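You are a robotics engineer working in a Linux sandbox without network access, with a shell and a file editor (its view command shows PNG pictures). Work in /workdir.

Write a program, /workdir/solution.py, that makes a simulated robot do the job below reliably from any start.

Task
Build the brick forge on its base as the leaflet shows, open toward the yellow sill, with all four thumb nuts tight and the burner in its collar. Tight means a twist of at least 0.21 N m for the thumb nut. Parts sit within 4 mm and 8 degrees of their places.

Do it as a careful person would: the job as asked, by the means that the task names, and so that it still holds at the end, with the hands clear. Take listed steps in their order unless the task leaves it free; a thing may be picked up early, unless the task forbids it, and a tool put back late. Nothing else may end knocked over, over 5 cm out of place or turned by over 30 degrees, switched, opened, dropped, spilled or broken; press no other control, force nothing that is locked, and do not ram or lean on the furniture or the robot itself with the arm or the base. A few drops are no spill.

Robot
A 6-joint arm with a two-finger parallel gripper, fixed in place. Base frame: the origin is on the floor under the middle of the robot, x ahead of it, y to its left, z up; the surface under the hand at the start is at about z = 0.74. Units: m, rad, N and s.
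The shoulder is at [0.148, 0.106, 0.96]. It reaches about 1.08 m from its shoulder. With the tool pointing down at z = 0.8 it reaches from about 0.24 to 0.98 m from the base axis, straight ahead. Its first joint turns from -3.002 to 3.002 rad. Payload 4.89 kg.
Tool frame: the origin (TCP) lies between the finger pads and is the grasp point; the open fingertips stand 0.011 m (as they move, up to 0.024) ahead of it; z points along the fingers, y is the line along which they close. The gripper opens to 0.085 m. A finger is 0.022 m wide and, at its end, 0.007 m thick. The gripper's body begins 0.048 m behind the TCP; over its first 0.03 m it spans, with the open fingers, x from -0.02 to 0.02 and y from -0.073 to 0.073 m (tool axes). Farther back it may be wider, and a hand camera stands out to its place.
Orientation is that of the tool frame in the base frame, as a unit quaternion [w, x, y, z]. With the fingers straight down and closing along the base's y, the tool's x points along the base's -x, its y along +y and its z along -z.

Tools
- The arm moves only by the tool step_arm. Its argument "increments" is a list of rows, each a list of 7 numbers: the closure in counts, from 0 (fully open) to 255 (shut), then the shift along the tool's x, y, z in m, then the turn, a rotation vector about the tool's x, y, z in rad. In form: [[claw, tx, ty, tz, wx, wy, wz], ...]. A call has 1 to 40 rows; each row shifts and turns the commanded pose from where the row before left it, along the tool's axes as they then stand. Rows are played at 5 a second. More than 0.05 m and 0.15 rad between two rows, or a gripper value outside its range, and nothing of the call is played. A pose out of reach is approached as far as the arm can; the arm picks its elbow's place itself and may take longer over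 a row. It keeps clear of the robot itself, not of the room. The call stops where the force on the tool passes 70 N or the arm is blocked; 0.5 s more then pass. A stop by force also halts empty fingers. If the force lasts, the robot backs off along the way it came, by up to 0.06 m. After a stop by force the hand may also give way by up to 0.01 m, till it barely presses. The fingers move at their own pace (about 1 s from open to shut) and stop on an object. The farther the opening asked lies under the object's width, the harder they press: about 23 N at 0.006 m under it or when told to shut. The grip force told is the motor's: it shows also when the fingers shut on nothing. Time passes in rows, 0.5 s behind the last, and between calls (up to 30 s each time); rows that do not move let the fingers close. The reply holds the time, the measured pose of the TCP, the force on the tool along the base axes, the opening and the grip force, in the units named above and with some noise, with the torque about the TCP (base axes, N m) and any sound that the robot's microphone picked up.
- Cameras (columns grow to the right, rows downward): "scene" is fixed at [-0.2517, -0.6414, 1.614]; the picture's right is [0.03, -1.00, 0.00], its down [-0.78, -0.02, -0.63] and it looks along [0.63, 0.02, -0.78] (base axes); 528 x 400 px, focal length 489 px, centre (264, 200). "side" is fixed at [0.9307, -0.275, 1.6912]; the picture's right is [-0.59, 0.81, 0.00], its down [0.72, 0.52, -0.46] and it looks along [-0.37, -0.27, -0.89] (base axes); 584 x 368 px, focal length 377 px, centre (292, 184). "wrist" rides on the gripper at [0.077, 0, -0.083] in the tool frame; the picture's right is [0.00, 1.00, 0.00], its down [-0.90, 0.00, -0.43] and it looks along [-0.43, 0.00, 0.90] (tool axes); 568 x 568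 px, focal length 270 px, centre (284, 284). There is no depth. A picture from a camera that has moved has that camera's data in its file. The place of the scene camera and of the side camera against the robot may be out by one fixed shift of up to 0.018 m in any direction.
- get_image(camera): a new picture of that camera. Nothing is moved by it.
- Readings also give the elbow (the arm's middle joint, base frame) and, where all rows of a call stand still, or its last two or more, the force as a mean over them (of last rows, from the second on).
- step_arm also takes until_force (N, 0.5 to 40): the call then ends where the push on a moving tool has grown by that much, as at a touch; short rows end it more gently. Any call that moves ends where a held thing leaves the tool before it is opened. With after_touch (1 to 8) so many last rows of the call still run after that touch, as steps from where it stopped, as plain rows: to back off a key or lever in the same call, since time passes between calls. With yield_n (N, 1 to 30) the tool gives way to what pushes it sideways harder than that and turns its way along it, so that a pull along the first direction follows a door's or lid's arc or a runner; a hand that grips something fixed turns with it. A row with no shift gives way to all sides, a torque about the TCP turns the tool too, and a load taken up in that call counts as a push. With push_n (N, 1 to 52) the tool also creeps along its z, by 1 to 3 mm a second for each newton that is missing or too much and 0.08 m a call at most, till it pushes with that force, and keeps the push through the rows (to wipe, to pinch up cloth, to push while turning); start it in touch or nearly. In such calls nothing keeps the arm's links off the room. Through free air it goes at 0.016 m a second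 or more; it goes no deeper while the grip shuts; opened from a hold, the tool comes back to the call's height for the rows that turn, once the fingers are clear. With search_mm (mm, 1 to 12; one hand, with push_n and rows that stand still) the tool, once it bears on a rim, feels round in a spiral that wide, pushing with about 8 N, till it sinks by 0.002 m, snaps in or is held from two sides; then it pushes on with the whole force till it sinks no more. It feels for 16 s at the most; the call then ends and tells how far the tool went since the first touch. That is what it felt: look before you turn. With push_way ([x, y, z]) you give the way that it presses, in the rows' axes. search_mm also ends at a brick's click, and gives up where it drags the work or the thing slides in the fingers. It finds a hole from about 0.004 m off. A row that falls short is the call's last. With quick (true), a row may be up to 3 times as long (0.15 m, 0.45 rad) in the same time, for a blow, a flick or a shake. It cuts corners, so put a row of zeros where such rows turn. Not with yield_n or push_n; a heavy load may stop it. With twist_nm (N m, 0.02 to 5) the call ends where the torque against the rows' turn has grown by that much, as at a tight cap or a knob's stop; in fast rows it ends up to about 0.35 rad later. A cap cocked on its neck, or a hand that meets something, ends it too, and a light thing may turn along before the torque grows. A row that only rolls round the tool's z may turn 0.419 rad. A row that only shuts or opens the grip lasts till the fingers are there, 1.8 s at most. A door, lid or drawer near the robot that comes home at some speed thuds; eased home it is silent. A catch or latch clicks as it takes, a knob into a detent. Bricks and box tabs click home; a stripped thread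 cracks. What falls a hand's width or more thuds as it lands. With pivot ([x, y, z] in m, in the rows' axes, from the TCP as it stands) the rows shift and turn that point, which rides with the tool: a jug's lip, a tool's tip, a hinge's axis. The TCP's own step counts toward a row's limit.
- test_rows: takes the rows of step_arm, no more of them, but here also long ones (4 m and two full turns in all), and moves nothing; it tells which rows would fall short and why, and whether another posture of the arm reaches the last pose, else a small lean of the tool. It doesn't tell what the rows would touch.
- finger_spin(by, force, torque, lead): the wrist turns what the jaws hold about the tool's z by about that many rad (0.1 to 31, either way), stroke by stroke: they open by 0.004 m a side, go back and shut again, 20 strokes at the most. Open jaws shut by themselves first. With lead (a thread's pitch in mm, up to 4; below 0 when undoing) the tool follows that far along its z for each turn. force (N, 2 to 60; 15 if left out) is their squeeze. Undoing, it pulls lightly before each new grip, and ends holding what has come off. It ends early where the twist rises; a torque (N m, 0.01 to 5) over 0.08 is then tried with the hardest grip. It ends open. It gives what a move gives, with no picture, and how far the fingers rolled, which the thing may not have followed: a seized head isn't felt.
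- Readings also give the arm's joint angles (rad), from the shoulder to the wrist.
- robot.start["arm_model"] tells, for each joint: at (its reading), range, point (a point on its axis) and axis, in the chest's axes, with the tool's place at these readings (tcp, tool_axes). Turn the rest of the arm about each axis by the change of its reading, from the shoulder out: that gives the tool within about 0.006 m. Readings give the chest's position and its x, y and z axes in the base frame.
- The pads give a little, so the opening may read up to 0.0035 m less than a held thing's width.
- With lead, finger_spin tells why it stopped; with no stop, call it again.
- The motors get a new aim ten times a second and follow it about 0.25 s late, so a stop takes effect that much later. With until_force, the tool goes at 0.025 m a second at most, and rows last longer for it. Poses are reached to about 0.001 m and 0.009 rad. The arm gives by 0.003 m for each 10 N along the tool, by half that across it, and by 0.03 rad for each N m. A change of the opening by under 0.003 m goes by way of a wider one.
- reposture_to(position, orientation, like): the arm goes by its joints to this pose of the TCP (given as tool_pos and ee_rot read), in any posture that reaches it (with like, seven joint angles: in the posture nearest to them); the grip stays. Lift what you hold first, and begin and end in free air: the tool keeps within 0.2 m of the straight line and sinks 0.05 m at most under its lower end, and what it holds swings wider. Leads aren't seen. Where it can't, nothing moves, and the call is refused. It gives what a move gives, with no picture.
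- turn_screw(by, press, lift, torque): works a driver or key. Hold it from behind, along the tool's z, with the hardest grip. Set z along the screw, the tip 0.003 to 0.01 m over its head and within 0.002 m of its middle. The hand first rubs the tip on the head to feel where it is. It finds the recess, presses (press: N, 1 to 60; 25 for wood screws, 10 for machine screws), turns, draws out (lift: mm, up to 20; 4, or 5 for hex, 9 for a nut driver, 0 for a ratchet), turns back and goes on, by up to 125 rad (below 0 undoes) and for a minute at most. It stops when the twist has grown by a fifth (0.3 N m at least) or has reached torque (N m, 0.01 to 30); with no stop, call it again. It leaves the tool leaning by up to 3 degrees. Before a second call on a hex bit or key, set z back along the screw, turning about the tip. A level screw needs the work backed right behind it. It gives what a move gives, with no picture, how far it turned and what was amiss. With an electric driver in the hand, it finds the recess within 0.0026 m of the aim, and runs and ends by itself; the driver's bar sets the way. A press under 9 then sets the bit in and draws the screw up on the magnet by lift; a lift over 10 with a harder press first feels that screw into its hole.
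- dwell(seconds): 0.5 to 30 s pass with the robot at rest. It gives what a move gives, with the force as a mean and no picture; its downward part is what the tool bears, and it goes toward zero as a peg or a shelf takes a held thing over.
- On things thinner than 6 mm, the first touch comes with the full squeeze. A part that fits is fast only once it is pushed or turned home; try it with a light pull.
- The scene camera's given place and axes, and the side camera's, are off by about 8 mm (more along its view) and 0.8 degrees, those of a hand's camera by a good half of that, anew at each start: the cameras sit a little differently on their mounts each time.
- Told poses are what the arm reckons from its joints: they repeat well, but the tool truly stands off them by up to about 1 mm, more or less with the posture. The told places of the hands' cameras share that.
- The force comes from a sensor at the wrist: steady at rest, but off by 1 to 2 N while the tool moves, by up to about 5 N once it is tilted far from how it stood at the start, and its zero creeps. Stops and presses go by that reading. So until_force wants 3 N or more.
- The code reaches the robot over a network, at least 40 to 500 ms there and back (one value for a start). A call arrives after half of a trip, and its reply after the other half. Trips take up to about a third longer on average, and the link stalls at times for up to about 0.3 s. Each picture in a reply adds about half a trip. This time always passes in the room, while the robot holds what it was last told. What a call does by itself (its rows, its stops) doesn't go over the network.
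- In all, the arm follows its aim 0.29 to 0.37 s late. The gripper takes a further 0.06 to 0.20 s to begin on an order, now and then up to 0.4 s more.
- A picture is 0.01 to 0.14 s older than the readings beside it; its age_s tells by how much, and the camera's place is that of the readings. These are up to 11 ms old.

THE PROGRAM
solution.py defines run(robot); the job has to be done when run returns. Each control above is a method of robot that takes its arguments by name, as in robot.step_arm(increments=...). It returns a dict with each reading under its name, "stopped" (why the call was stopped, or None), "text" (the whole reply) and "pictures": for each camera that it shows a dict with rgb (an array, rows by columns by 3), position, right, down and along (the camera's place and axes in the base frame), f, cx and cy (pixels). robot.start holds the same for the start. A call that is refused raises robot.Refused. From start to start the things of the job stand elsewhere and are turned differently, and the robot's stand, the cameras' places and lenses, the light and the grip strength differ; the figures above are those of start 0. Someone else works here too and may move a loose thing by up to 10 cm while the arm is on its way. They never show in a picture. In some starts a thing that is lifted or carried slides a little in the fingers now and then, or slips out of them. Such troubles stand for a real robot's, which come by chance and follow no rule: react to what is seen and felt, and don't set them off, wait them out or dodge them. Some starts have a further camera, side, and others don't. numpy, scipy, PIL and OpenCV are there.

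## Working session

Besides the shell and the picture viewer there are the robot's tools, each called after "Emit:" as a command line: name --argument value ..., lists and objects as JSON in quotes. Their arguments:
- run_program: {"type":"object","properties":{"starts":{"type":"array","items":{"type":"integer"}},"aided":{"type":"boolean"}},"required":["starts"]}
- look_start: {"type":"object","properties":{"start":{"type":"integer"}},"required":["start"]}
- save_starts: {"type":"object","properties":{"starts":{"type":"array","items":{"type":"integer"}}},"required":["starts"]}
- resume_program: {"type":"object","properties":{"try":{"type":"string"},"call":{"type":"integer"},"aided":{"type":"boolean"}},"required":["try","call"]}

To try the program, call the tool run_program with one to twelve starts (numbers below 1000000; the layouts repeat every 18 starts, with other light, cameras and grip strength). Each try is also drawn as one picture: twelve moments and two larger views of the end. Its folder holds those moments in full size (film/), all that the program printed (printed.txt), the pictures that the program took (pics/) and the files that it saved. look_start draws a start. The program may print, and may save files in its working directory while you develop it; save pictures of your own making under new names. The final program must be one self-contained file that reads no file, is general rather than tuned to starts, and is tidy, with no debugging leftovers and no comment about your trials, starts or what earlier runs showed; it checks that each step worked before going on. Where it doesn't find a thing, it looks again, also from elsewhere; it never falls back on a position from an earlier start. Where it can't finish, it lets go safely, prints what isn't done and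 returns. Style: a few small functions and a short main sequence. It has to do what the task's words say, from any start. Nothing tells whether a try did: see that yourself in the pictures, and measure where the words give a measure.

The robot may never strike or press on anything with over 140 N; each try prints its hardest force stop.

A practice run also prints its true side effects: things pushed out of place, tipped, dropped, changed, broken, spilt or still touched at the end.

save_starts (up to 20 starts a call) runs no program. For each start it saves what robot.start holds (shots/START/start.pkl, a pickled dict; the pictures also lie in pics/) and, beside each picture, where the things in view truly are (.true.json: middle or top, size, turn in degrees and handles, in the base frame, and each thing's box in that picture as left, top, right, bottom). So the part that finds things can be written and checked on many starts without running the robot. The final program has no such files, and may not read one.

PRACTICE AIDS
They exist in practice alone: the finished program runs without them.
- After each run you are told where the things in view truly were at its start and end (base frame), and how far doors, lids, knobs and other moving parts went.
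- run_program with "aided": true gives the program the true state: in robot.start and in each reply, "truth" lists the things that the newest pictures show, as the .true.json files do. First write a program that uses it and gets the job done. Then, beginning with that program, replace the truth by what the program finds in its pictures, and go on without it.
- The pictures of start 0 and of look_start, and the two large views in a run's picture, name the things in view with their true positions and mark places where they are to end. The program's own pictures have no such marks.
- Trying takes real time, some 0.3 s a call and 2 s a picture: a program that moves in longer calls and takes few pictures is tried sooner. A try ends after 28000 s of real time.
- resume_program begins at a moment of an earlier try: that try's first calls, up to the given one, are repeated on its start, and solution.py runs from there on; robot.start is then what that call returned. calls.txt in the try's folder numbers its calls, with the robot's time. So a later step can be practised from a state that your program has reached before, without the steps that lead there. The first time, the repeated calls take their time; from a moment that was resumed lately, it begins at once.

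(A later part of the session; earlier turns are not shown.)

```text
UPSET nut 1.5707963267948966
  picked 82s#31 0.0309 39.1
    !! 82s#32 stopped in row 21: the arm was blocked (forearm on something outside); the commanded pose is now the measured one [] [-0.0795, -0.5727, 0.9354] [-1.9, -0.8, -0.4]
  TROUBLE in lay_down 88s#32 the arm was held up (stopped in row 21: the arm was blocked (forearm on something outside); the commanded pose is now the measured one)
Stopped: the arm was held up (stopped in row 21: the arm was blocked (forearm on something outside); the commanded pose is now the measured one).  Not built in: long, short, short, medium, medium, plain, long, short, short, roof, nut, nut, nut, nut, burner.
Traceback (most recent call last):
  File "solution.py", line 1304, in run
    try: old_run(Spy(robot))
         ~~~~~~~^^^^^^^^^^^^
  File "solution.py", line 1222, in run
    free_hand(arm, bench)
    ~~~~~~~~~^^^^^^^^^^^^
  File "solution.py", line 1261, in new
    try: r=old(*a,**k)
           ~~~^^^^^^^^
  File "solution.py", line 1032, in free_hand
    relief = bench.relief()
             ^^^^^^^^^^^^
AttributeError: 'NoneType' object has no attribute 'relief'
real 289 cpu 47 began 21:48

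start 23: the program ran to its end; ended at 1668 s after 833 calls; force stops 0; side effects: forge burner was dropped, not set down; forge short was dropped, not set down; forge long was dropped, not set down; picture: runs/022_start23/film.png
truly, at the start (base frame, m): forge base middle [0.472, -0.484, 0.816], turned -136.0 degrees; long brick middle [0.769, -0.325, 0.765], turned -45.0 degrees; short brick middle [0.316, -0.364, 0.756], turned 50.0 degrees; short brick middle [0.156, -0.549, 0.756], turned -112.0 degrees; medium brick middle [0.686, -0.489, 0.764], turned -133.0 degrees; medium brick middle [0.742, -0.394, 0.765], turned -44.0 degrees; plain brick middle [0.083, -0.786, 0.756], turned -41.0 degrees; long brick middle [0.576, -0.203, 0.763], turned 144.0 degrees; short brick middle [0.576, -0.324, 0.765], turned -44.0 degrees; short brick middle [0.441, -0.246, 0.756], turned -142.0 degrees; forge roof middle [0.363, -0.774, 0.785], turned -135.0 degrees; gas burner middle [0.261, -0.729, 0.81], turned 150.0 degrees; thumb nut middle [0.658, -0.41, 0.757], turned 87.0 degrees; thumb nut middle [0.924, -0.244, 0.748], turned 135.0 degrees; thumb nut middle [0.496, -0.269, 0.748], turned -42.0 degrees; thumb nut middle [0.843, -0.197, 0.748], turned -58.0 degrees
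truly, at the end (base frame, m): forge base middle [0.471, -0.483, 0.816], turned -135.0 degrees; long brick middle [0.515, -0.528, 0.844], turned 45.0 degrees; short brick middle [0.523, -0.42, 0.844], turned -48.0 degrees; short brick middle [0.524, -0.419, 0.78], turned -46.0 degrees; medium brick middle [0.536, -0.433, 0.812], turned -45.0 degrees; medium brick middle [0.42, -0.549, 0.812], turned -46.0 degrees; plain brick middle [0.516, -0.529, 0.812], turned -135.0 degrees; long brick middle [0.516, -0.527, 0.78], turned 45.0 degrees; short brick middle [0.407, -0.535, 0.844], turned -45.0 degrees; short brick middle [0.407, -0.535, 0.78], turned -45.0 degrees; forge roof middle [0.479, -0.49, 0.886], turned -136.0 degrees; gas burner middle [0.479, -0.489, 0.927], turned -123.0 degrees; thumb nut middle [0.384, -0.511, 0.897], turned 110.0 degrees; thumb nut middle [0.573, -0.47, 0.897], turned 3.0 degrees; thumb nut middle [0.5, -0.396, 0.897], turned 130.0 degrees; thumb nut middle [0.457, -0.585, 0.897], turned 5.0 degrees
. ][-0. -0. -0.1] 0.77  err[-0.9 -1.1  0.3] tilt 0/0
  gone nut [ 157. -752.  752.]
  built_in None
  found
   base True [1.6 0. -0. ][-0. -0. -0.3] 0.86  err[ 0.7 -1.   0.3] tilt 0/0
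  found
  found
  found nut[ 401. -553.  889.] 0.90  err[-0.9 -1.4 -1.1] tilt 6/0
  found
  found
  found
  found
13 nut 1518s#762 direct [ 401. -553.  889.] cost 3.4 lean 6,0 open 46,46
  picked 1545s#771 0.0307 36.0
   load 1548s#773 [0.7 -0.4 -2. ][-2.1 6.4 -0. ] 0.93 z 928.0  err[ 0.4 -1.1 -1. ] tilt 7/6
   base True [-1.1 0.9 -0. ][-0. -0.  0.4] 0.80  err[-0.4 -0.2  0.3] tilt 0/0
   load 1550s#775 [0.3 0.4 0.1][-0.5 -0.5 0.1] 0.97 z 908.7  err[ 0.  -0.7 -0.3] tilt 1/1
   base True [-0.  0.4 -0. ][-0. -0. -0.1] 0.78  err[-0.4  0.3  0.3] tilt 0/0
   touch 1558s#779 4 [0.1 -0.7 4.7]
   touch 1560s#780 6 [0. 0. 4.3]
   touch 1565s#782 4 [-0.7 0.3 -3.2]
  start_nut True [-0.7 -0.5 7. ][0.1 -0. -86. ]
   base True [-0.6 -0.9 0. ][0. -0. -0.3] 0.82  err[ 0.  -0.6  0.3] tilt 0/0
  built_in [-1.4 -0.1 5.7][-0.2 -0.2 0. ] 0.77  err[-0.8 -0.4 -1. ] tilt 0/0
14 burner 1569s#785 direct [ 261. -730.  811.] cost 0.0 lean 1,0 open 48,48
  picked 1588s#794 0.0317 35.5
UPSET drop burner
    !! 1590s#796 None ['heard: thud'] [0.3854, -0.5952, 0.9722] [-1.0, -0.1, 1.4]
burner: dropped
   base True [0.3 0.4 -0. ][-0.  0.  0.5] 0.92  err[ 0.3 -0.2  0.3] tilt 0/0
  built_in None
  found
   base True [0.6 -0.6 -0. ][0. -0. -0.4] 1.00  err[ 1.  -0.8  0.3] tilt 0/0
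  found
  found burner[ 351. -638.  765.] 0.47  err[ 0.4 -0.2  0.8] tilt 91/89
  found
  found
  found
  found
  found
14 burner 1618s#809 direct [ 351. -638.  765.] cost 22.5 lean 41,50 open 48,48
   touch 1634s#816 5 [-0.5 0.2 2.6]
  picked 1638s#818 0.0317 35.7
   load 1644s#820 [-1.8 0.3 2.5][-0.2 -1.4 0.3] 0.70 z 998.2  err[ 0.1 -1.3  0.2] tilt 2/2
   base False [0. 0. 0.][0. -0. -0.] 1.00  err[ 1.  -0.8  0.3] tilt 0/0
   load 1647s#822 [-0.1 -0.5 0.2][-0.1 0.7 0. ] 0.69 z 981.3  err[ 0.5 -2.1  0.3] tilt 1/0
   base False [0. 0. 0.][0. -0. -0.] 1.00  err[ 1.  -0.8  0.3] tilt 0/0
   load 1654s#826 [-0.1 0.3 0.3][0.1 -1.1 -0.1] 0.66 z 961.1  err[ 0.3 -2.2  0.1] tilt 1/1
   touch 1661s#828 5 [0. -0.8 3.8]
   load 1661s#829 [-0.1 0.1 -0.3][-0.2 0.6 0.2] 0.49 z 928.3  err[ 0.1 -1.4  0.3] tilt 1/1
  slide_in True [0.3 -0.5 0. ][0.8 -0.3 0.1]
   base False [0. 0. 0.][0. -0. -0.] 1.00  err[ 1.  -0.8  0.3] tilt 0/0
  built_in [0.4 -1. -1.1][-0.8 -0.3 0. ] 0.62  err[ 0.4 -3.   0.2] tilt 1/0
The forge is built.
real 3045 cpu 154 began 21:48

start 28: the program ran to its end; ended at 988 s after 487 calls; force stops 0; side effects: none; picture: runs/022_start28/film.png
truly, at the start (base frame, m): forge base middle [0.503, -0.579, 0.816], turned -130.0 degrees; long brick middle [0.769, -0.395, 0.765], turned -45.0 degrees; short brick middle [0.123, -0.747, 0.764], turned -85.0 degrees; short brick middle [0.263, -0.72, 0.765], turned 20.0 degrees; medium brick middle [0.694, -0.513, 0.765], turned -45.0 degrees; medium brick middle [0.742, -0.465, 0.765], turned -44.0 degrees; plain brick middle [0.237, -0.548, 0.756], turned -169.0 degrees; long brick middle [0.902, -0.395, 0.765], turned 125.0 degrees; short brick middle [0.599, -0.36, 0.765], turned 42.0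 degrees; short brick middle [0.505, -0.23, 0.756], turned -74.0 degrees; forge roof middle [0.363, -0.844, 0.785], turned -135.0 degrees; gas burner middle [0.174, -0.895, 0.801], turned 96.0 degrees; thumb nut middle [0.662, -0.12, 0.748], turned 32.0 degrees; thumb nut middle [0.62, -0.18, 0.748], turned 151.0 degrees; thumb nut middle [0.453, -0.348, 0.748], turned 149.0 degrees; thumb nut middle [0.784, -0.195, 0.748], turned -166.0 degrees
truly, at the end (base frame, m): forge base middle [0.503, -0.579, 0.816], turned -130.0 degrees; long brick middle [0.475, -0.179, 0.756], turned -45.0 degrees; short brick middle [0.123, -0.747, 0.764], turned -85.0 degrees; short brick middle [0.263, -0.72, 0.765], turned 20.0 degrees; medium brick middle [0.307, -0.366, 0.756], turned -89.0 degrees; medium brick middle [0.563, -0.522, 0.812], turned -40.0 degrees; plain brick middle [0.237, -0.548, 0.756], turned -169.0 degrees; long brick middle [0.55, -0.62, 0.78], turned -129.0 degrees; short brick middle [0.444, -0.636, 0.78], turned -40.0 degrees; short brick middle [0.549, -0.51, 0.78], turned -39.0 degrees; forge roof middle [0.363, -0.844, 0.785], turned -135.0 degrees; gas burner middle [0.174, -0.895, 0.801], turned 96.0 degrees; thumb nut middle [0.662, -0.12, 0.748], turned 32.0 degrees; thumb nut middle [0.62, -0.18, 0.748], turned 151.0 degrees; thumb nut middle [0.453, -0.348, 0.748], turned 149.0 degrees; thumb nut middle [0.784, -0.195, 0.748], turned -166.0 degrees

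  TROUBLE in look_round 952s#453 the arm was held up (None)
medium: the arm was held up (None)
   touch 953s#454 15 [31.2 -0.1 -25. ]
  TROUBLE in look_round 954s#455 the arm was held up (None)
medium: the arm was held up (None)
   touch 955s#456 15 [31.2 -0.1 -25. ]
  TROUBLE in look_round 956s#457 the arm was held up (None)
medium: the arm was held up (None)
   touch 958s#458 15 [31.2 -0.1 -25. ]
  TROUBLE in look_round 958s#459 the arm was held up (None)
medium: the arm was held up (None)
   touch 960s#460 15 [31.2 -0.1 -25. ]
  TROUBLE in look_round 961s#461 the arm was held up (None)
medium: the arm was held up (None)
   touch 962s#462 15 [31.2 -0.1 -25. ]
  TROUBLE in look_round 963s#463 the arm was held up (None)
medium: the arm was held up (None)
   touch 964s#464 15 [31.2 -0.1 -25. ]
  TROUBLE in look_round 965s#465 the arm was held up (None)
medium: the arm was held up (None)
   touch 966s#466 15 [31.2 -0.1 -25. ]
  TROUBLE in look_round 967s#467 the arm was held up (None)
medium: the arm was held up (None)
   touch 968s#468 15 [31.2 -0.1 -25. ]
  TROUBLE in look_round 969s#469 the arm was held up (None)
medium: the arm was held up (None)
   touch 970s#470 15 [31.2 -0.1 -25. ]
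  TROUBLE in look_round 971s#471 the arm was held up (None)
medium: the arm was held up (None)
   touch 972s#472 15 [31.2 -0.1 -25. ]
  TROUBLE in look_round 973s#473 the arm was held up (None)
medium: the arm was held up (None)
   touch 974s#474 15 [31.2 -0.1 -25. ]
  TROUBLE in look_round 976s#475 the arm was held up (None)
medium: the arm was held up (None)
   touch 976s#476 15 [31.2 -0.1 -25. ]
  TROUBLE in look_round 978s#477 the arm was held up (None)
medium: the arm was held up (None)
   touch 979s#478 15 [31.2 -0.1 -25. ]
  TROUBLE in look_round 980s#479 the arm was held up (None)
medium: the arm was held up (None)
   touch 981s#480 15 [31.2 -0.1 -25. ]
  TROUBLE in look_round 982s#481 the arm was held up (None)
medium: the arm was held up (None)
   touch 983s#482 15 [31.2 -0.1 -25. ]
  TROUBLE in look_round 984s#483 the arm was held up (None)
medium: the arm was held up (None)
   touch 985s#484 15 [31.2 -0.1 -25. ]
  TROUBLE in look_round 986s#485 the arm was held up (None)
medium: the arm was held up (None)
   touch 987s#486 15 [31.2 -0.1 -25. ]
  TROUBLE in build_in 987s#486 the medium could not be built in
Stopped: the medium could not be built in.  Not built in: medium, plain, long, short, short, roof, nut, nut, nut, nut, burner.
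real 1404 cpu 125 began 21:48

start 38: the program ran to its end; ended at 871 s after 476 calls; force stops 0; side effects: none; picture: runs/022_start38/film.png
truly, at the start (base frame, m): forge base middle [0.463, -0.698, 0.816], turned -136.0 degrees; long brick middle [0.698, -0.466, 0.765], turned -45.0 degrees; short brick middle [0.016, -0.863, 0.762], turned 9.0 degrees; short brick middle [0.164, -0.558, 0.756], turned 168.0 degrees; medium brick middle [0.282, -0.55, 0.756], turned 124.0 degrees; medium brick middle [0.671, -0.535, 0.765], turned -44.0 degrees; plain brick middle [0.08, -0.705, 0.756], turned -136.0 degrees; long brick middle [0.782, -0.475, 0.765], turned -46.0 degrees; short brick middle [0.527, -0.455, 0.765], turned -86.0 degrees; short brick middle [0.446, -0.337, 0.756], turned -105.0 degrees; forge roof middle [0.293, -0.915, 0.785], turned -135.0 degrees; gas burner middle [0.062, -0.955, 0.801], turned 106.0 degrees; thumb nut middle [0.822, -0.385, 0.748], turned 130.0 degrees; thumb nut middle [0.604, -0.358, 0.757], turned 89.0 degrees; thumb nut middle [0.608, -0.262, 0.753], turned -151.0 degrees; thumb nut middle [0.356, -0.452, 0.748], turned -161.0 degrees
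truly, at the end (base frame, m): forge base middle [0.463, -0.698, 0.816], turned -136.0 degrees; long brick middle [0.506, -0.743, 0.78], turned -136.0 degrees; short brick middle [0.398, -0.749, 0.844], turned -46.0 degrees; short brick middle [0.516, -0.636, 0.844], turned -46.0 degrees; medium brick middle [0.411, -0.762, 0.812], turned 133.0 degrees; medium brick middle [0.53, -0.649, 0.812], turned -46.0 degrees; plain brick middle [0.506, -0.743, 0.812], turned -137.0 degrees; long brick middle [0.506, -0.743, 0.844], turned -137.0 degrees; short brick middle [0.516, -0.635, 0.78], turned -46.0 degrees; short brick middle [0.398, -0.75, 0.78], turned -46.0 degrees; forge roof middle [0.469, -0.706, 0.886], turned -136.0 degrees; gas burner middle [0.468, -0.706, 0.927], turned 144.0 degrees; thumb nut middle [0.565, -0.686, 0.897], turned 2.0 degrees; thumb nut middle [0.375, -0.725, 0.897], turned -43.0 degrees; thumb nut middle [0.493, -0.611, 0.897], turned 122.0 degrees; thumb nut middle [0.447, -0.8, 0.897], turned 60.0 degrees
rr[-1.2 -0.  -0.3] tilt 0/0
13 nut 720s#396 ASIDE nut [ 608. -262.  753.] cost 9.2 lean 34,20 open 46,46
  picked 742s#405 0.0295 33.7
   load 747s#407 [-0.6 -0.4 2.4][-0.4 4.4 -0.2] 0.72 z 775.9  err[ 0.  -0.4 -1.1] tilt 4/4
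   touch 753s#409 5 [-0.1 0.4 10.3]
   base True [0.8 1.7 0. ][0. -0.  0.1] 0.90  err[-0.4  0.4 -0.6] tilt 0/0
  built_in None
  found nut[ 210. -483.  748.] 0.92  err[-1.1 -1.2 -0.1] tilt 9/0
13 nut 767s#417 direct [ 210. -483.  748.] cost 0.1 lean 9,0 open 46,46
  picked 784s#426 0.0304 33.7
   load 788s#428 [0.9 -0.4 -0.4][-0.1 9.8 0. ] 0.94 z 926.4  err[ 0.2 -1.1 -1.6] tilt 9/8
   base True [0.1 -0.5 -0. ][-0. -0. -0.] 0.82  err[-0.3 -0.1 -0.6] tilt 0/0
   load 790s#430 [-1.  0.3 0.6][0.2 -2.1 -0. ] 0.90 z 907.8  err[ 1.1 -1.9 -2.2] tilt 2/1
   base True [0.2 0.1 0. ][-0. -0. -0.] 0.85  err[-0.1 -0.  -0.6] tilt 0/0
   touch 797s#434 4 [-0.3 0.2 7.2]
   touch 799s#435 6 [0. 0. 6.9]
  start_nut False [-0.2 0.4 10.6][-0.2 -0. -0.3]
   load 808s#440 [-0.2 -0.2 0.2][-0.3 -0.8 0. ] 0.92 z 910.9  err[ 0.7 -1.8 -2.1] tilt 1/1
   base True [-0.3 -0.1 -0. ][-0. -0. -0.] 0.84  err[-0.4 -0.1 -0.6] tilt 0/0
   load 810s#442 [0.7 -0.2 -0.3][-0.  0.6 -0. ] 0.92 z 907.4  err[ 0.3 -1.1 -1.6] tilt 1/2
   base True [-0.1 0.1 -0. ][-0. -0. 0.] 0.83  err[-0.4  0.  -0.6] tilt 0/0
   touch 817s#446 4 [0.7 -0.4 3.5]
   touch 819s#447 6 [0. 0. 3.9]
   touch 824s#449 4 [-1.5 1.5 -3.4]
  start_nut True [-1.  1.  6.4][-0.4  0.2 -86.4]
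   base True [0.3 -1.  0. ][-0. -0.  0.1] 0.72  err[-0.2 -1.  -0.6] tilt 0/0
  built_in [-1.  0.1 6.4][-0.1 -0.5 -0. ] 0.87  err[-1.2 -0.8 -1.2] tilt 1/0
14 burner 828s#452 direct [  62. -956.  801.] cost 5.1 lean 21,20 open 48,48
  picked 845s#461 0.0316 34.2
   load 849s#463 [0.2 0. -0.9][-0.6 0.8 0.2] 0.69 z 997.2  err[-0.1 -1.7 -0.8] tilt 1/1
   base True [-0.7 0.8 0. ][-0.  0.  0.1] 0.88  err[-0.9 -0.2 -0.6] tilt 0/0
   load 851s#465 [0.1 0.2 -0.1][0. 0. -0.] 0.70 z 980.0  err[ 0.3 -1.5 -1. ] tilt 0/0
   base True [0. 0. 0.][-0. 0. -0.] 0.88  err[-0.8 -0.2 -0.6] tilt 0/0
   load 858s#469 [-0.1 -0.3 0.2][0.1 -0.3 -0.1] 0.65 z 960.2  err[ 0.8 -1.2 -0.8] tilt 0/0
   touch 865s#471 5 [0. -0.6 3.2]
   load 865s#472 [-0.3 0.2 0.3][-0. -0.6 0. ] 0.62 z 926.3  err[ 0.9 -1.4 -1.7] tilt 1/0
  slide_in True [0.3 -0.9 -1. ][-0.6 -0.1 0.2]
   base True [0.1 0.3 0. ][0. 0. 0.] 0.88  err[-0.7  0.1 -0.6] tilt 0/0
  built_in [-0.2 -2.9 -1.8][-0.7 -0.2 0. ] 0.69  err[ 1.  -2.  -1.4] tilt 1/0
The forge is built.
real 1614 cpu 95 began 21:48

start 24: the program ran to its end; ended at 1052 s after 554 calls; force stops 0; side effects: none; picture: runs/022_start24/film.png
truly, at the start (base frame, m): forge base middle [0.505, -0.588, 0.816], turned 48.0 degrees; long brick middle [0.804, -0.431, 0.765], turned -45.0 degrees; short brick middle [0.306, -0.62, 0.763], turned -55.0 degrees; short brick middle [0.333, -0.471, 0.756], turned 83.0 degrees; medium brick middle [0.729, -0.548, 0.765], turned -45.0 degrees; medium brick middle [0.777, -0.5, 0.765], turned -44.0 degrees; plain brick middle [0.103, -0.815, 0.762], turned -139.0 degrees; long brick middle [0.731, -0.163, 0.756], turned 135.0 degrees; short brick middle [0.522, -0.235, 0.756], turned 20.0 degrees;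 short brick middle [0.605, -0.452, 0.765], turned 116.0 degrees; forge roof middle [0.377, -0.88, 0.785], turned -141.0 degrees; gas burner middle [0.367, -0.688, 0.81], turned 139.0 degrees; thumb nut middle [0.88, -0.385, 0.757], turned -142.0 degrees; thumb nut middle [0.754, -0.305, 0.757], turned 165.0 degrees; thumb nut middle [0.649, -0.18, 0.748], turned -6.0 degrees; thumb nut middle [0.925, -0.356, 0.748], turned 59.0 degrees
truly, at the end (base frame, m): forge base middle [0.505, -0.588, 0.816], turned 48.0 degrees; long brick middle [0.46, -0.545, 0.78], turned -132.0 degrees; short brick middle [0.566, -0.532, 0.78], turned 137.0 degrees; short brick middle [0.457, -0.655, 0.844], turned 138.0 degrees; medium brick middle [0.442, -0.642, 0.812], turned -41.0 degrees; medium brick middle [0.553, -0.52, 0.812], turned -43.0 degrees; plain brick middle [0.461, -0.548, 0.812], turned -132.0 degrees; long brick middle [0.459, -0.546, 0.844], turned 48.0 degrees; short brick middle [0.456, -0.654, 0.78], turned 138.0 degrees; short brick middle [0.567, -0.533, 0.844], turned 137.0 degrees; forge roof middle [0.499, -0.581, 0.886], turned -133.0 degrees; gas burner middle [0.499, -0.581, 0.927], turned 156.0 degrees; thumb nut middle [0.514, -0.486, 0.897], turned 89.0 degrees; thumb nut middle [0.591, -0.555, 0.897], turned 37.0 degrees; thumb nut middle [0.404, -0.607, 0.897], turned -134.0 degrees; thumb nut middle [0.481, -0.677, 0.897], turned -159.0 degrees
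  load 900s#476 [0.1 0.1 0.5][0. -0.6 -0. ] 0.95 z 906.4  err[ 0.4 -1.2 -1.6] tilt 1/2
   base True [0.1 0.1 0. ][0. -0. -0.] 0.79  err[ 0.6 -1.1 -1.2] tilt 0/0
   touch 908s#480 4 [-0.3 0.2 4.3]
   touch 909s#481 6 [0. 0. 4.7]
   touch 915s#483 4 [-0.7 -0.6 -3.4]
  start_nut True [-1.1 -0.4 7.1][-0.2  0.2 -86. ]
   base True [-1.2 -0.1 0. ][0. -0. -0.1] 0.84  err[-0.6 -1.2 -1.2] tilt 0/0
  built_in [-0.5 -0.6 6.5][-0.4 -0.7 0. ] 0.83  err[-1.  -1.4 -1.7] tilt 1/0
13 nut 918s#486 ASIDE nut [ 925. -358.  747.] cost 2.2 lean 6,10 open 46,46
  picked 941s#495 0.0304 41.6
   load 946s#497 [-0.4 0.2 1.1][-0.5 -3.4 0.1] 0.93 z 778.9  err[ 0.3 -1.  -1.1] tilt 3/4
   touch 952s#499 5 [-0.4 -1.6 10.2]
   base True [1.2 0.5 -0. ][-0.  0.  0.1] 0.60  err[ 0.6 -0.7 -1.2] tilt 0/0
  built_in None
  found nut[ 549. -202.  747.] 0.93  err[ 1.  -0.5 -0.9] tilt 5/0
13 nut 966s#507 direct [ 549. -202.  747.] cost 0.2 lean 5,0 open 46,46
  picked 984s#516 0.0304 41.4
   load 988s#518 [-0.  0.4 -0.5][-1.2 4.9 -0. ] 0.89 z 923.9  err[-0.6 -1.9 -2.1] tilt 5/5
   base True [-0.6 -0. -0. ][0. -0. -0.4] 0.57  err[-0.1 -0.7 -1.2] tilt 0/0
   load 991s#520 [0.5 -0.1 -0.6][0.2 0.8 0.2] 0.88 z 907.9  err[-0.7 -1.4 -1.1] tilt 1/1
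   base False [0. 0. 0.][-0. -0. -0.] 0.57  err[-0.1 -0.7 -1.2] tilt 0/0
   touch 998s#524 4 [0.2 -1.3 5.1]
   touch 1000s#525 6 [0. 0. 5.1]
   touch 1005s#527 4 [-1.3 0.1 -3.3]
  start_nut True [-1. -1.  7.7][-0.1 -0.3 -85.9]
   base True [-0.7 -0.5 0. ][-0.  0.  0.1] 0.97  err[-0.7 -1.2 -1.2] tilt 0/0
  built_in [-1.2 -0.1 6.7][-0.7 -0.4 -0. ] 0.77  err[-2.  -1.3 -1.5] tilt 1/0
14 burner 1009s#530 direct [ 366. -688.  811.] cost 0.1 lean 0,0 open 48,48
  picked 1026s#539 0.0317 41.4
   load 1029s#541 [-0.6 0.2 1.2][0.2 0.2 -0. ] 0.66 z 995.5  err[-0.7 -1.6 -1.5] tilt 0/0
   base True [0.9 0.5 0. ][-0.  0.  0.1] 0.98  err[ 0.2 -0.7 -1.2] tilt 0/0
   load 1031s#543 [0.4 -0.  0.2][0.2 -0.2 -0. ] 0.65 z 979.5  err[-0.2 -1.7 -1.5] tilt 0/0
   base True [-0.3 -0.1 0. ][0. 0. 0.] 1.00  err[-0.2 -0.9 -1.2] tilt 0/0
   load 1038s#547 [-0.8 0.2 -0.1][-0.3 -1.2 -0. ] 0.58 z 960.6  err[-0.4 -2.3 -1.4] tilt 1/0
   touch 1046s#549 5 [0.6 0.3 2.9]
   load 1046s#550 [0.1 -0.4 -0.1][1.1 0.5 0. ] 0.50 z 925.8  err[-0.8 -1.2 -2.2] tilt 1/0
  slide_in True [0.4 0.2 -1. ][0.1 0.9 0. ]
   base True [0.3 0.3 0. ][0. 0. 0.] 0.98  err[ 0.1 -0.6 -1.2] tilt 0/0
  built_in [0.6 -1.4 -2.8][-0.1 0.6 0. ] 0.60  err[-0.7 -2.4 -3. ] tilt 1/0
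The forge is built.
real 1788 cpu 95 began 21:47

start 26: the program ran to its end; ended at 1102 s after 540 calls; force stops 0; side effects: none; picture: runs/022_start26/film.png
truly, at the start (base frame, m): forge base middle [0.638, -0.005, 0.816], turned -90.0 degrees; long brick middle [0.723, 0.314, 0.765], turned 0.0 degrees; short brick middle [0.556, -0.501, 0.756], turned 16.0 degrees; short brick middle [0.498, -0.171, 0.762], turned 9.0 degrees; medium brick middle [0.753, 0.178, 0.765], turned 0.0 degrees; medium brick middle [0.753, 0.246, 0.765], turned 1.0 degrees; plain brick middle [0.789, -0.054, 0.756], turned -94.0 degrees; long brick middle [0.75, 0.385, 0.765], turned -8.0 degrees; short brick middle [0.474, 0.306, 0.756], turned -100.0 degrees; short brick middle [0.46, 0.14, 0.756], turned -170.0 degrees; forge roof middle [0.754, -0.29, 0.785], turned -90.0 degrees; gas burner middle [0.44, -0.327, 0.801], turned 149.0 degrees; thumb nut middle [0.461, 0.074, 0.748], turned 56.0 degrees; thumb nut middle [0.608, 0.2, 0.757], turned 151.0 degrees; thumb nut middle [0.496, 0.428, 0.748], turned 72.0 degrees; thumb nut middle [0.422, 0.202, 0.748], turned -104.0 degrees
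truly, at the end (base frame, m): forge base middle [0.638, -0.005, 0.816], turned -90.0 degrees; long brick middle [0.7, -0.005, 0.78], turned 89.0 degrees; short brick middle [0.629, -0.086, 0.78], turned 0.0 degrees; short brick middle [0.629, 0.077, 0.78], turned 0.0 degrees; medium brick middle [0.647, 0.077, 0.812], turned 1.0 degrees; medium brick middle [0.648, -0.087, 0.812], turned 0.0 degrees; plain brick middle [0.699, -0.005, 0.812], turned -90.0 degrees; long brick middle [0.699, -0.005, 0.844], turned -90.0 degrees; short brick middle [0.628, 0.077, 0.844], turned 0.0 degrees; short brick middle [0.629, -0.087, 0.844], turned 0.0 degrees; forge roof middle [0.648, -0.004, 0.886], turned -89.0 degrees; gas burner middle [0.647, -0.005, 0.927], turned 180.0 degrees; thumb nut middle [0.7, -0.087, 0.897], turned -27.0 degrees; thumb nut middle [0.596, -0.087, 0.897], turned 20.0 degrees; thumb nut middle [0.595, 0.077, 0.897], turned -176.0 degrees; thumb nut middle [0.699, 0.077, 0.897], turned 171.0 degrees
icked 935s#462 0.03 34.6
   load 941s#464 [0.3 -0.1 -0.7][-0.4 1.1 0.5] 0.76 z 785.1  err[0.7 0.6 2.1] tilt 89/92
   touch 947s#466 5 [-0.6 0.9 13.3]
   base True [-0.2 -0.  0. ][0. 0. 0.] 0.75  err[0.2 0.9 0.3] tilt 0/0
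  built_in None
  found nut[381. 316. 756.] 0.74  err[0.7 0.8 1.2] tilt 94/90
13 nut 963s#474 ASIDE nut [381. 316. 756.] cost 16.2 lean 25,25 open 46,46
    !! 989s#483 stopped in row 5: the held thing left the tool; the commanded pose is now the measured one [] [0.3751, 0.306, 0.8157] [-0.3, 1.1, -1.1]
  TROUBLE in pick 991s#483 it slipped out of the fingers
nut: it slipped out of the fingers
   base True [-0.4 -0.1 -0. ][-0. 0. 0.] 0.87  err[-0.1  0.8  0.3] tilt 0/0
  built_in None
  found nut[397. 327. 749.] 0.93  err[0.8 2.5 0.5] tilt 13/0
13 nut 1006s#490 direct [397. 327. 749.] cost 0.5 lean 13,0 open 46,46
  picked 1024s#499 0.0297 34.8
   load 1029s#501 [2.3 0.1 -0.8][1.9 13.5 -0. ] 1.00 z 926.0  err[ 1.3  0.5 -0. ] tilt 14/13
   base True [0.4 -0.1 -0. ][0. -0. 0.] 0.80  err[0.2 0.7 0.3] tilt 0/0
   load 1031s#503 [0.7 0.2 -0.4][-0.2 0.6 0.1] 1.00 z 908.7  err[0.6 0.6 0.7] tilt 1/0
   base True [-0.2 0.1 -0. ][0. -0. -0.1] 0.74  err[-0.   0.7  0.3] tilt 0/0
   touch 1039s#507 4 [-0.3 -0.  5. ]
   touch 1041s#508 6 [0. 0. 4.9]
   touch 1046s#510 4 [0.2 -0.5 -3.2]
  start_nut True [-0. -0.7 7.6][-0.2  0. -85.9]
   base True [0.1 -0. -0. ][-0. -0.  0.1] 0.79  err[0.1 0.7 0.3] tilt 0/0
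  built_in [0.1 -0.7 7.2][0.7 -0.4 -0. ] 0.82  err[ 1.  -0.2  0.5] tilt 1/0
14 burner 1050s#513 direct [ 440. -326.  804.] cost 0.0 lean 1,0 open 48,48
  picked 1069s#522 0.032 34.7
   load 1073s#524 [0.9 0.1 0.4][0.2 0.3 -0. ] 0.73 z 999.9  err[ 0.7  0.5 -0.1] tilt 0/0
   base True [-0.1 -0.4 0. ][-0. 0. -0.] 0.97  err[-0.   0.3  0.3] tilt 0/0
   load 1076s#526 [-0.  0.4 -0.3][-0. 0. -0.] 0.70 z 983.0  err[ 0.6  0.1 -0. ] tilt 0/0
   base True [-0.  0.2 0. ][-0. 0. 0.] 0.95  err[-0.1  0.5  0.3] tilt 0/0
   load 1083s#530 [-0. -0.3 0.3][-0. -0.5 -0. ] 0.74 z 962.3  err[ 1.  -0.3  0.3] tilt 1/0
   load 1090s#533 [-0.3 0.2 -0.4][-0.2 -0.4 -0. ] 0.58 z 927.1  err[ 0.9  0.5 -0.9] tilt 0/0
   touch 1094s#535 5 [0. -0.5 2.8]
   load 1094s#536 [-0.1 0.3 -0.1][-0.2 -0.1 -0. ] 0.60 z 927.2  err[ 1.6  1.  -0.8] tilt 0/0
  slide_in True [0.3 -0.2 -1.1][0.2 -0.2 0.1]
   base True [0. -0.2 0. ][0.  0. -0.1] 0.96  err[-0.   0.3  0.3] tilt 0/0
  built_in [1.5 0. -1.7][-0.3 -1.3 -0. ] 0.74  err[ 2.4  0.4 -0.4] tilt 1/0
The forge is built.
real 1924 cpu 105 began 21:48

start 29: the program ran to its end; ended at 1650 s after 785 calls; force stops 0; side effects: none; picture: runs/022_start29/film.png
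truly, at the start (base frame, m): forge base middle [0.677, -0.115, 0.816], turned -91.0 degrees; long brick middle [0.723, 0.214, 0.765], turned 0.0 degrees; short brick middle [0.616, -0.353, 0.765], turned 7.0 degrees; short brick middle [0.488, -0.158, 0.756], turned 106.0 degrees; medium brick middle [0.753, 0.078, 0.765], turned 0.0 degrees; medium brick middle [0.753, 0.146, 0.765], turned 1.0 degrees; plain brick middle [0.68, -0.602, 0.756], turned -147.0 degrees; long brick middle [0.723, 0.282, 0.765], turned 0.0 degrees; short brick middle [0.493, -0.021, 0.756], turned 93.0 degrees; short brick middle [0.492, 0.164, 0.762], turned 20.0 degrees; forge roof middle [0.754, -0.39, 0.785], turned -90.0 degrees; gas burner middle [0.65, -0.283, 0.81], turned -8.0 degrees; thumb nut middle [0.611, 0.117, 0.757], turned 57.0 degrees; thumb nut middle [0.396, 0.237, 0.748], turned 47.0 degrees; thumb nut middle [0.61, 0.357, 0.748], turned -19.0 degrees; thumb nut middle [0.744, 0.364, 0.748], turned 109.0 degrees
truly, at the end (base frame, m): forge base middle [0.677, -0.114, 0.816], turned -91.0 degrees; long brick middle [0.739, -0.115, 0.844], turned -91.0 degrees; short brick middle [0.666, -0.196, 0.844], turned -1.0 degrees; short brick middle [0.666, -0.197, 0.78], turned -2.0 degrees; medium brick middle [0.688, -0.032, 0.812], turned -1.0 degrees; medium brick middle [0.685, -0.196, 0.812], turned -2.0 degrees; plain brick middle [0.739, -0.115, 0.812], turned 88.0 degrees; long brick middle [0.739, -0.115, 0.78], turned -92.0 degrees; short brick middle [0.67, -0.032, 0.844], turned -1.0 degrees; short brick middle [0.669, -0.031, 0.78], turned -1.0 degrees; forge roof middle [0.687, -0.115, 0.886], turned -92.0 degrees; gas burner middle [0.686, -0.115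, 0.927], turned -6.0 degrees; thumb nut middle [0.74, -0.034, 0.897], turned -32.0 degrees; thumb nut middle [0.633, -0.196, 0.897], turned -79.0 degrees; thumb nut middle [0.636, -0.032, 0.897], turned -178.0 degrees; thumb nut middle [0.737, -0.198, 0.897], turned 23.0 degrees
: the arm was blocked; the commanded pose is now the measured one [] [0.3836, -0.5236, 0.9507] [-0.7, 3.9, -0.1]
  TROUBLE in pick 1480s#710 the arm was held up (stopped in row 25: the arm was blocked; the commanded pose is now the measured one)
nut: the arm was held up (stopped in row 25: the arm was blocked; the commanded pose is now the measured one)
   base True [-0. 0. 0.][-0.  0. -0.1] 0.76  err[-1.1 -0.2 -0.6] tilt 0/0
  built_in None
  found
13 nut 1500s#717 ASIDE nut [ 383. -508.  755.] cost 34.3 lean 25,60 open 46,46
  picked 1526s#726 0.029 30.3
   load 1533s#728 [-2.7 0.3 -0.2][-0.2 -5.8 -0.5] 1.00 z 775.4  err[-0.7  0.3 -0.6] tilt 6/5
   touch 1540s#730 5 [-0.4 -0.5 11.1]
   base True [0. 0.5 0. ][-0.  0.  0.1] 0.90  err[-1.1  0.3 -0.6] tilt 0/0
  built_in None
  found nut[ 382. -267.  748.] 0.91  err[0.2 0.2 0.5] tilt 6/0
13 nut 1557s#738 direct [ 382. -267.  748.] cost 0.2 lean 6,0 open 46,46
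  picked 1576s#747 0.029 29.9
   load 1580s#749 [-0.1 0.1 0.5][1.2 7. -0. ] 1.00 z 924.6  err[ 0.5 -0.3 -1.4] tilt 7/5
   base True [0.2 0.4 -0. ][0. -0. -0.1] 0.79  err[-0.8  0.7 -0.6] tilt 0/0
   load 1582s#751 [-0.2 -0.2 0.2][-0.7 -1.5 0.1] 0.94 z 907.2  err[ 1.3  0.1 -1.8] tilt 2/1
   base True [0.1 0.1 -0. ][-0. -0. -0.] 0.75  err[-0.7  0.9 -0.6] tilt 0/0
   touch 1591s#755 4 [0.5 -0.3 5.2]
   touch 1593s#756 6 [-0.1 -0.1 3.6]
   touch 1598s#758 4 [-0.7 -0.4 -3.3]
  start_nut True [-0.2 -0.9 6.2][-0.2 -0. -85.9]
   base True [-0.5 -0.4 0. ][0. -0. 0.] 0.77  err[-1.2 -0.5 -0.6] tilt 0/0
  built_in [-0.2 -1.7 4.7][-0.1 -0.2 0. ] 0.92  err[-0.7 -1.3 -2.8] tilt 0/0
14 burner 1602s#761 direct [ 650. -283.  811.] cost 0.1 lean 0,0 open 48,48
  picked 1621s#770 0.0317 30.0
   load 1624s#772 [0. -0.3 0.7][-0.1 0.1 -0. ] 0.69 z 996.7  err[ 0.4 -0.3 -2.3] tilt 0/0
   base True [0.4 0. 0. ][-0. 0. 0.] 1.00  err[-0.8 -0.5 -0.6] tilt 0/0
   load 1627s#774 [-0.  0.2 0.5][-0.1 0. -0. ] 0.71 z 980.1  err[ 0.9 -0.4 -2.9] tilt 0/0
   base True [0. 0.4 0. ][-0.  0.  0.1] 0.99  err[-0.8 -0.2 -0.6] tilt 0/0
   load 1634s#778 [-0.5 -0.3 -0.3][0.1 -1.1 -0. ] 0.67 z 961.0  err[ 0.7 -1.  -2. ] tilt 1/0
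   touch 1642s#780 5 [-0.4 -0.3 1.9]
   load 1642s#781 [-0.4 0.8 0.5][-0.8 -0.4 -0. ] 0.58 z 924.8  err[ 0.7  0.4 -3.2] tilt 1/0
  slide_in True [0.2 0.2 -2.6][0.4 -0.7 -0.1]
   base True [-0. -0.2 0. ][-0. 0. -0.] 0.98  err[-0.8 -0.4 -0.6] tilt 0/0
  built_in [1.6 -1.2 -2.9][-0.8 -1.5 0. ] 0.57  err[ 1.8 -0.7 -2.5] tilt 2/0
The forge is built.
real 3030 cpu 138 began 21:48

start 30: the program ran to its end; ended at 1413 s after 760 calls; force stops 0; side effects: none; picture: runs/022_start30/film.png
truly, at the start (base frame, m): forge base middle [0.478, -0.643, 0.816], turned -133.0 degrees; long brick middle [0.769, -0.466, 0.765], turned -45.0 degrees; short brick middle [0.106, -0.947, 0.756], turned -56.0 degrees; short brick middle [0.247, -0.606, 0.756], turned 33.0 degrees; medium brick middle [0.694, -0.583, 0.765], turned -45.0 degrees; medium brick middle [0.635, -0.269, 0.762], turned 80.0 degrees; plain brick middle [0.224, -0.764, 0.765], turned -177.0 degrees; long brick middle [0.853, -0.456, 0.765], turned -48.0 degrees; short brick middle [0.576, -0.465, 0.765], turned -44.0 degrees; short brick middle [0.647, -0.442, 0.765], turned -52.0 degrees; forge roof middle [0.363, -0.915, 0.785], turned -135.0 degrees; gas burner middle [0.236, -0.901, 0.81], turned 53.0 degrees; thumb nut middle [0.508, -0.401, 0.748], turned 90.0 degrees; thumb nut middle [0.449, -0.481, 0.748], turned 113.0 degrees; thumb nut middle [0.758, -0.302, 0.753], turned -36.0 degrees; thumb nut middle [0.476, -0.268, 0.748], turned -133.0 degrees
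truly, at the end (base frame, m): forge base middle [0.478, -0.643, 0.816], turned -133.0 degrees; long brick middle [0.522, -0.685, 0.78], turned -133.0 degrees; short brick middle [0.415, -0.696, 0.844], turned -43.0 degrees; short brick middle [0.528, -0.577, 0.844], turned -43.0 degrees; medium brick middle [0.542, -0.589, 0.812], turned -43.0 degrees; medium brick middle [0.43, -0.709, 0.812], turned 136.0 degrees; plain brick middle [0.524, -0.685, 0.812], turned -134.0 degrees; long brick middle [0.524, -0.684, 0.844], turned -133.0 degrees; short brick middle [0.527, -0.576, 0.78], turned -43.0 degrees; short brick middle [0.415, -0.696, 0.78], turned -43.0 degrees; forge roof middle [0.485, -0.65, 0.886], turned -133.0 degrees; gas burner middle [0.236, -0.901, 0.81], turned 53.0 degrees; thumb nut middle [-0.028, -0.636, 0.748], turned 0.0 degrees; thumb nut middle [0.089, -0.554, 0.748], turned 30.0 degrees; thumb nut middle [0.758, -0.302, 0.753], turned -35.0 degrees; thumb nut middle [0.579, -0.625, 0.898], turned -154.0 degrees
se True [0.4 -0.7 -0. ][0. -0.  0.1] 0.69  err[ 3.3 -2.1  0.2] tilt 0/0
  TROUBLE in start_nut 1260s#683 the arm was held up (None)
nut: the arm was held up (None)
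   touch 1262s#684 15 [0.9 -0.7 -10.1]
   load 1268s#687 [-0.5 -0.1 0.2][1.  1. -0.2] 0.96 z 778.8  err[ 1.7 -1.6 -1.2] tilt 1/2
   touch 1274s#689 5 [0.3 -0.9 12.1]
   base True [-2.3 2.  0. ][0. -0. -0.2] 0.49  err[ 1.  -0.1  0.2] tilt 0/0
   base True [-0.5 1. -0. ][-0. -0. -0.] 0.64  err[0.5 1.  0.2] tilt 0/0
  built_in None
  found nut[ 419. -321.  748.] 0.80  err[ 1.2 -0.4  0.2] tilt 3/0
10 nut 1300s#703 direct [ 419. -321.  748.] cost 0.1 lean 3,0 open 46,46
  picked 1319s#712 0.0293 42.9
   load 1322s#714 [1. -0.1 -0.1][0.5 3.4 0. ] 0.96 z 927.3  err[1.  0.  0.3] tilt 3/0
   base True [-0.1 -0.3 -0. ][-0.  0.  0.2] 0.71  err[0.4 0.6 0.2] tilt 0/0
   load 1324s#716 [-0.8 0.2 0.7][0.8 1.4 -0.2] 0.93 z 913.8  err[ 0.7 -0.2 -0.2] tilt 1/1
   base True [0.6 -0.4 -0. ][0. -0. -0.1] 0.82  err[1.1 0.2 0.2] tilt 0/0
   load 1326s#718 [0.2 0. -0.5][-0.3 -0.  0. ] 0.92 z 914.3  err[0.6 0.  0.3] tilt 0/2
   base True [0.1 -0.  0. ][0. -0. -0.] 0.83  err[1.1 0.2 0.2] tilt 0/0
   load 1328s#720 [0.4 0. -0.2][0.4 0.9 -0. ] 0.92 z 914.3  err[0.4 0.3 0.3] tilt 1/1
   base True [-0.6 0.9 -0. ][-0.  0.  0.2] 0.84  err[0.5 1.  0.2] tilt 0/0
  TROUBLE in start_nut 1333s#723 the arm was held up (None)
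nut: the arm was held up (None)
   touch 1336s#724 15 [-0.2 0.7 -9.2]
   load 1342s#727 [-0.6 0.  0.3][-0.1 0.7 0. ] 0.93 z 779.3  err[-0.3 -1.6 -0.7] tilt 0/1
   touch 1349s#729 5 [0.3 -0.7 10.7]
   base True [2.1 -2.1 -0. ][-0. -0.  0.1] 0.41  err[ 2.6 -1.1  0.2] tilt 0/0
   base True [-0.2 -0.7 0. ][0.  0. -0.1] 0.64  err[ 2.4 -1.8  0.2] tilt 0/0
  built_in None
  found nut[  88. -556.  749.] 0.84  err[-0.8 -1.8  1. ] tilt 13/0
10 nut 1377s#743 direct [ -28. -638.  748.] cost 0.3 lean 11,0 open 46,46
  TROUBLE in pick 1381s#744 the arm was held up (None)
nut: the arm was held up (None)
   base True [0.1 -0.4 0. ][0. -0. -0.2] 0.80  err[ 2.5 -2.1  0.2] tilt 0/0
  built_in None
  found
10 nut 1394s#751 direct [ -28. -638.  748.] cost 0.3 lean 11,0 open 46,46
  TROUBLE in pick 1397s#752 the arm was held up (None)
nut: the arm was held up (None)
   base True [0.4 0.4 0. ][0. 0. 0.4] 0.65  err[ 2.9 -1.8  0.2] tilt 0/0
  built_in None
  found
  TROUBLE in build_in 1410s#759 the nut could not be built in
Stopped: the nut could not be built in.  Not built in: nut, nut, nut, nut, burner.
real 2340 cpu 123 began 21:48

start 32: the program ran to its end; ended at 1496 s after 802 calls; force stops 0; side effects: none; picture: runs/022_start32/film.png
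truly, at the start (base frame, m): forge base middle [0.485, -0.557, 0.816], turned -139.0 degrees; long brick middle [0.733, -0.36, 0.765], turned -45.0 degrees; short brick middle [0.188, -0.498, 0.756], turned 107.0 degrees; short brick middle [0.263, -0.395, 0.756], turned 1.0 degrees; medium brick middle [0.658, -0.477, 0.765], turned -45.0 degrees; medium brick middle [0.741, -0.463, 0.765], turned 126.0 degrees; plain brick middle [0.234, -0.692, 0.765], turned 49.0 degrees; long brick middle [0.725, -0.21, 0.765], turned -39.0 degrees; short brick middle [0.54, -0.359, 0.765], turned -44.0 degrees; short brick middle [0.385, -0.297, 0.756], turned -103.0 degrees; forge roof middle [0.328, -0.809, 0.785], turned -135.0 degrees; gas burner middle [0.081, -0.842, 0.755], turned 125.0 degrees; thumb nut middle [0.581, -0.042, 0.748], turned 174.0 degrees; thumb nut middle [0.583, -0.159, 0.748], turned 17.0 degrees; thumb nut middle [0.433, -0.201, 0.748], turned 104.0 degrees; thumb nut middle [0.616, -0.209, 0.757], turned -46.0 degrees
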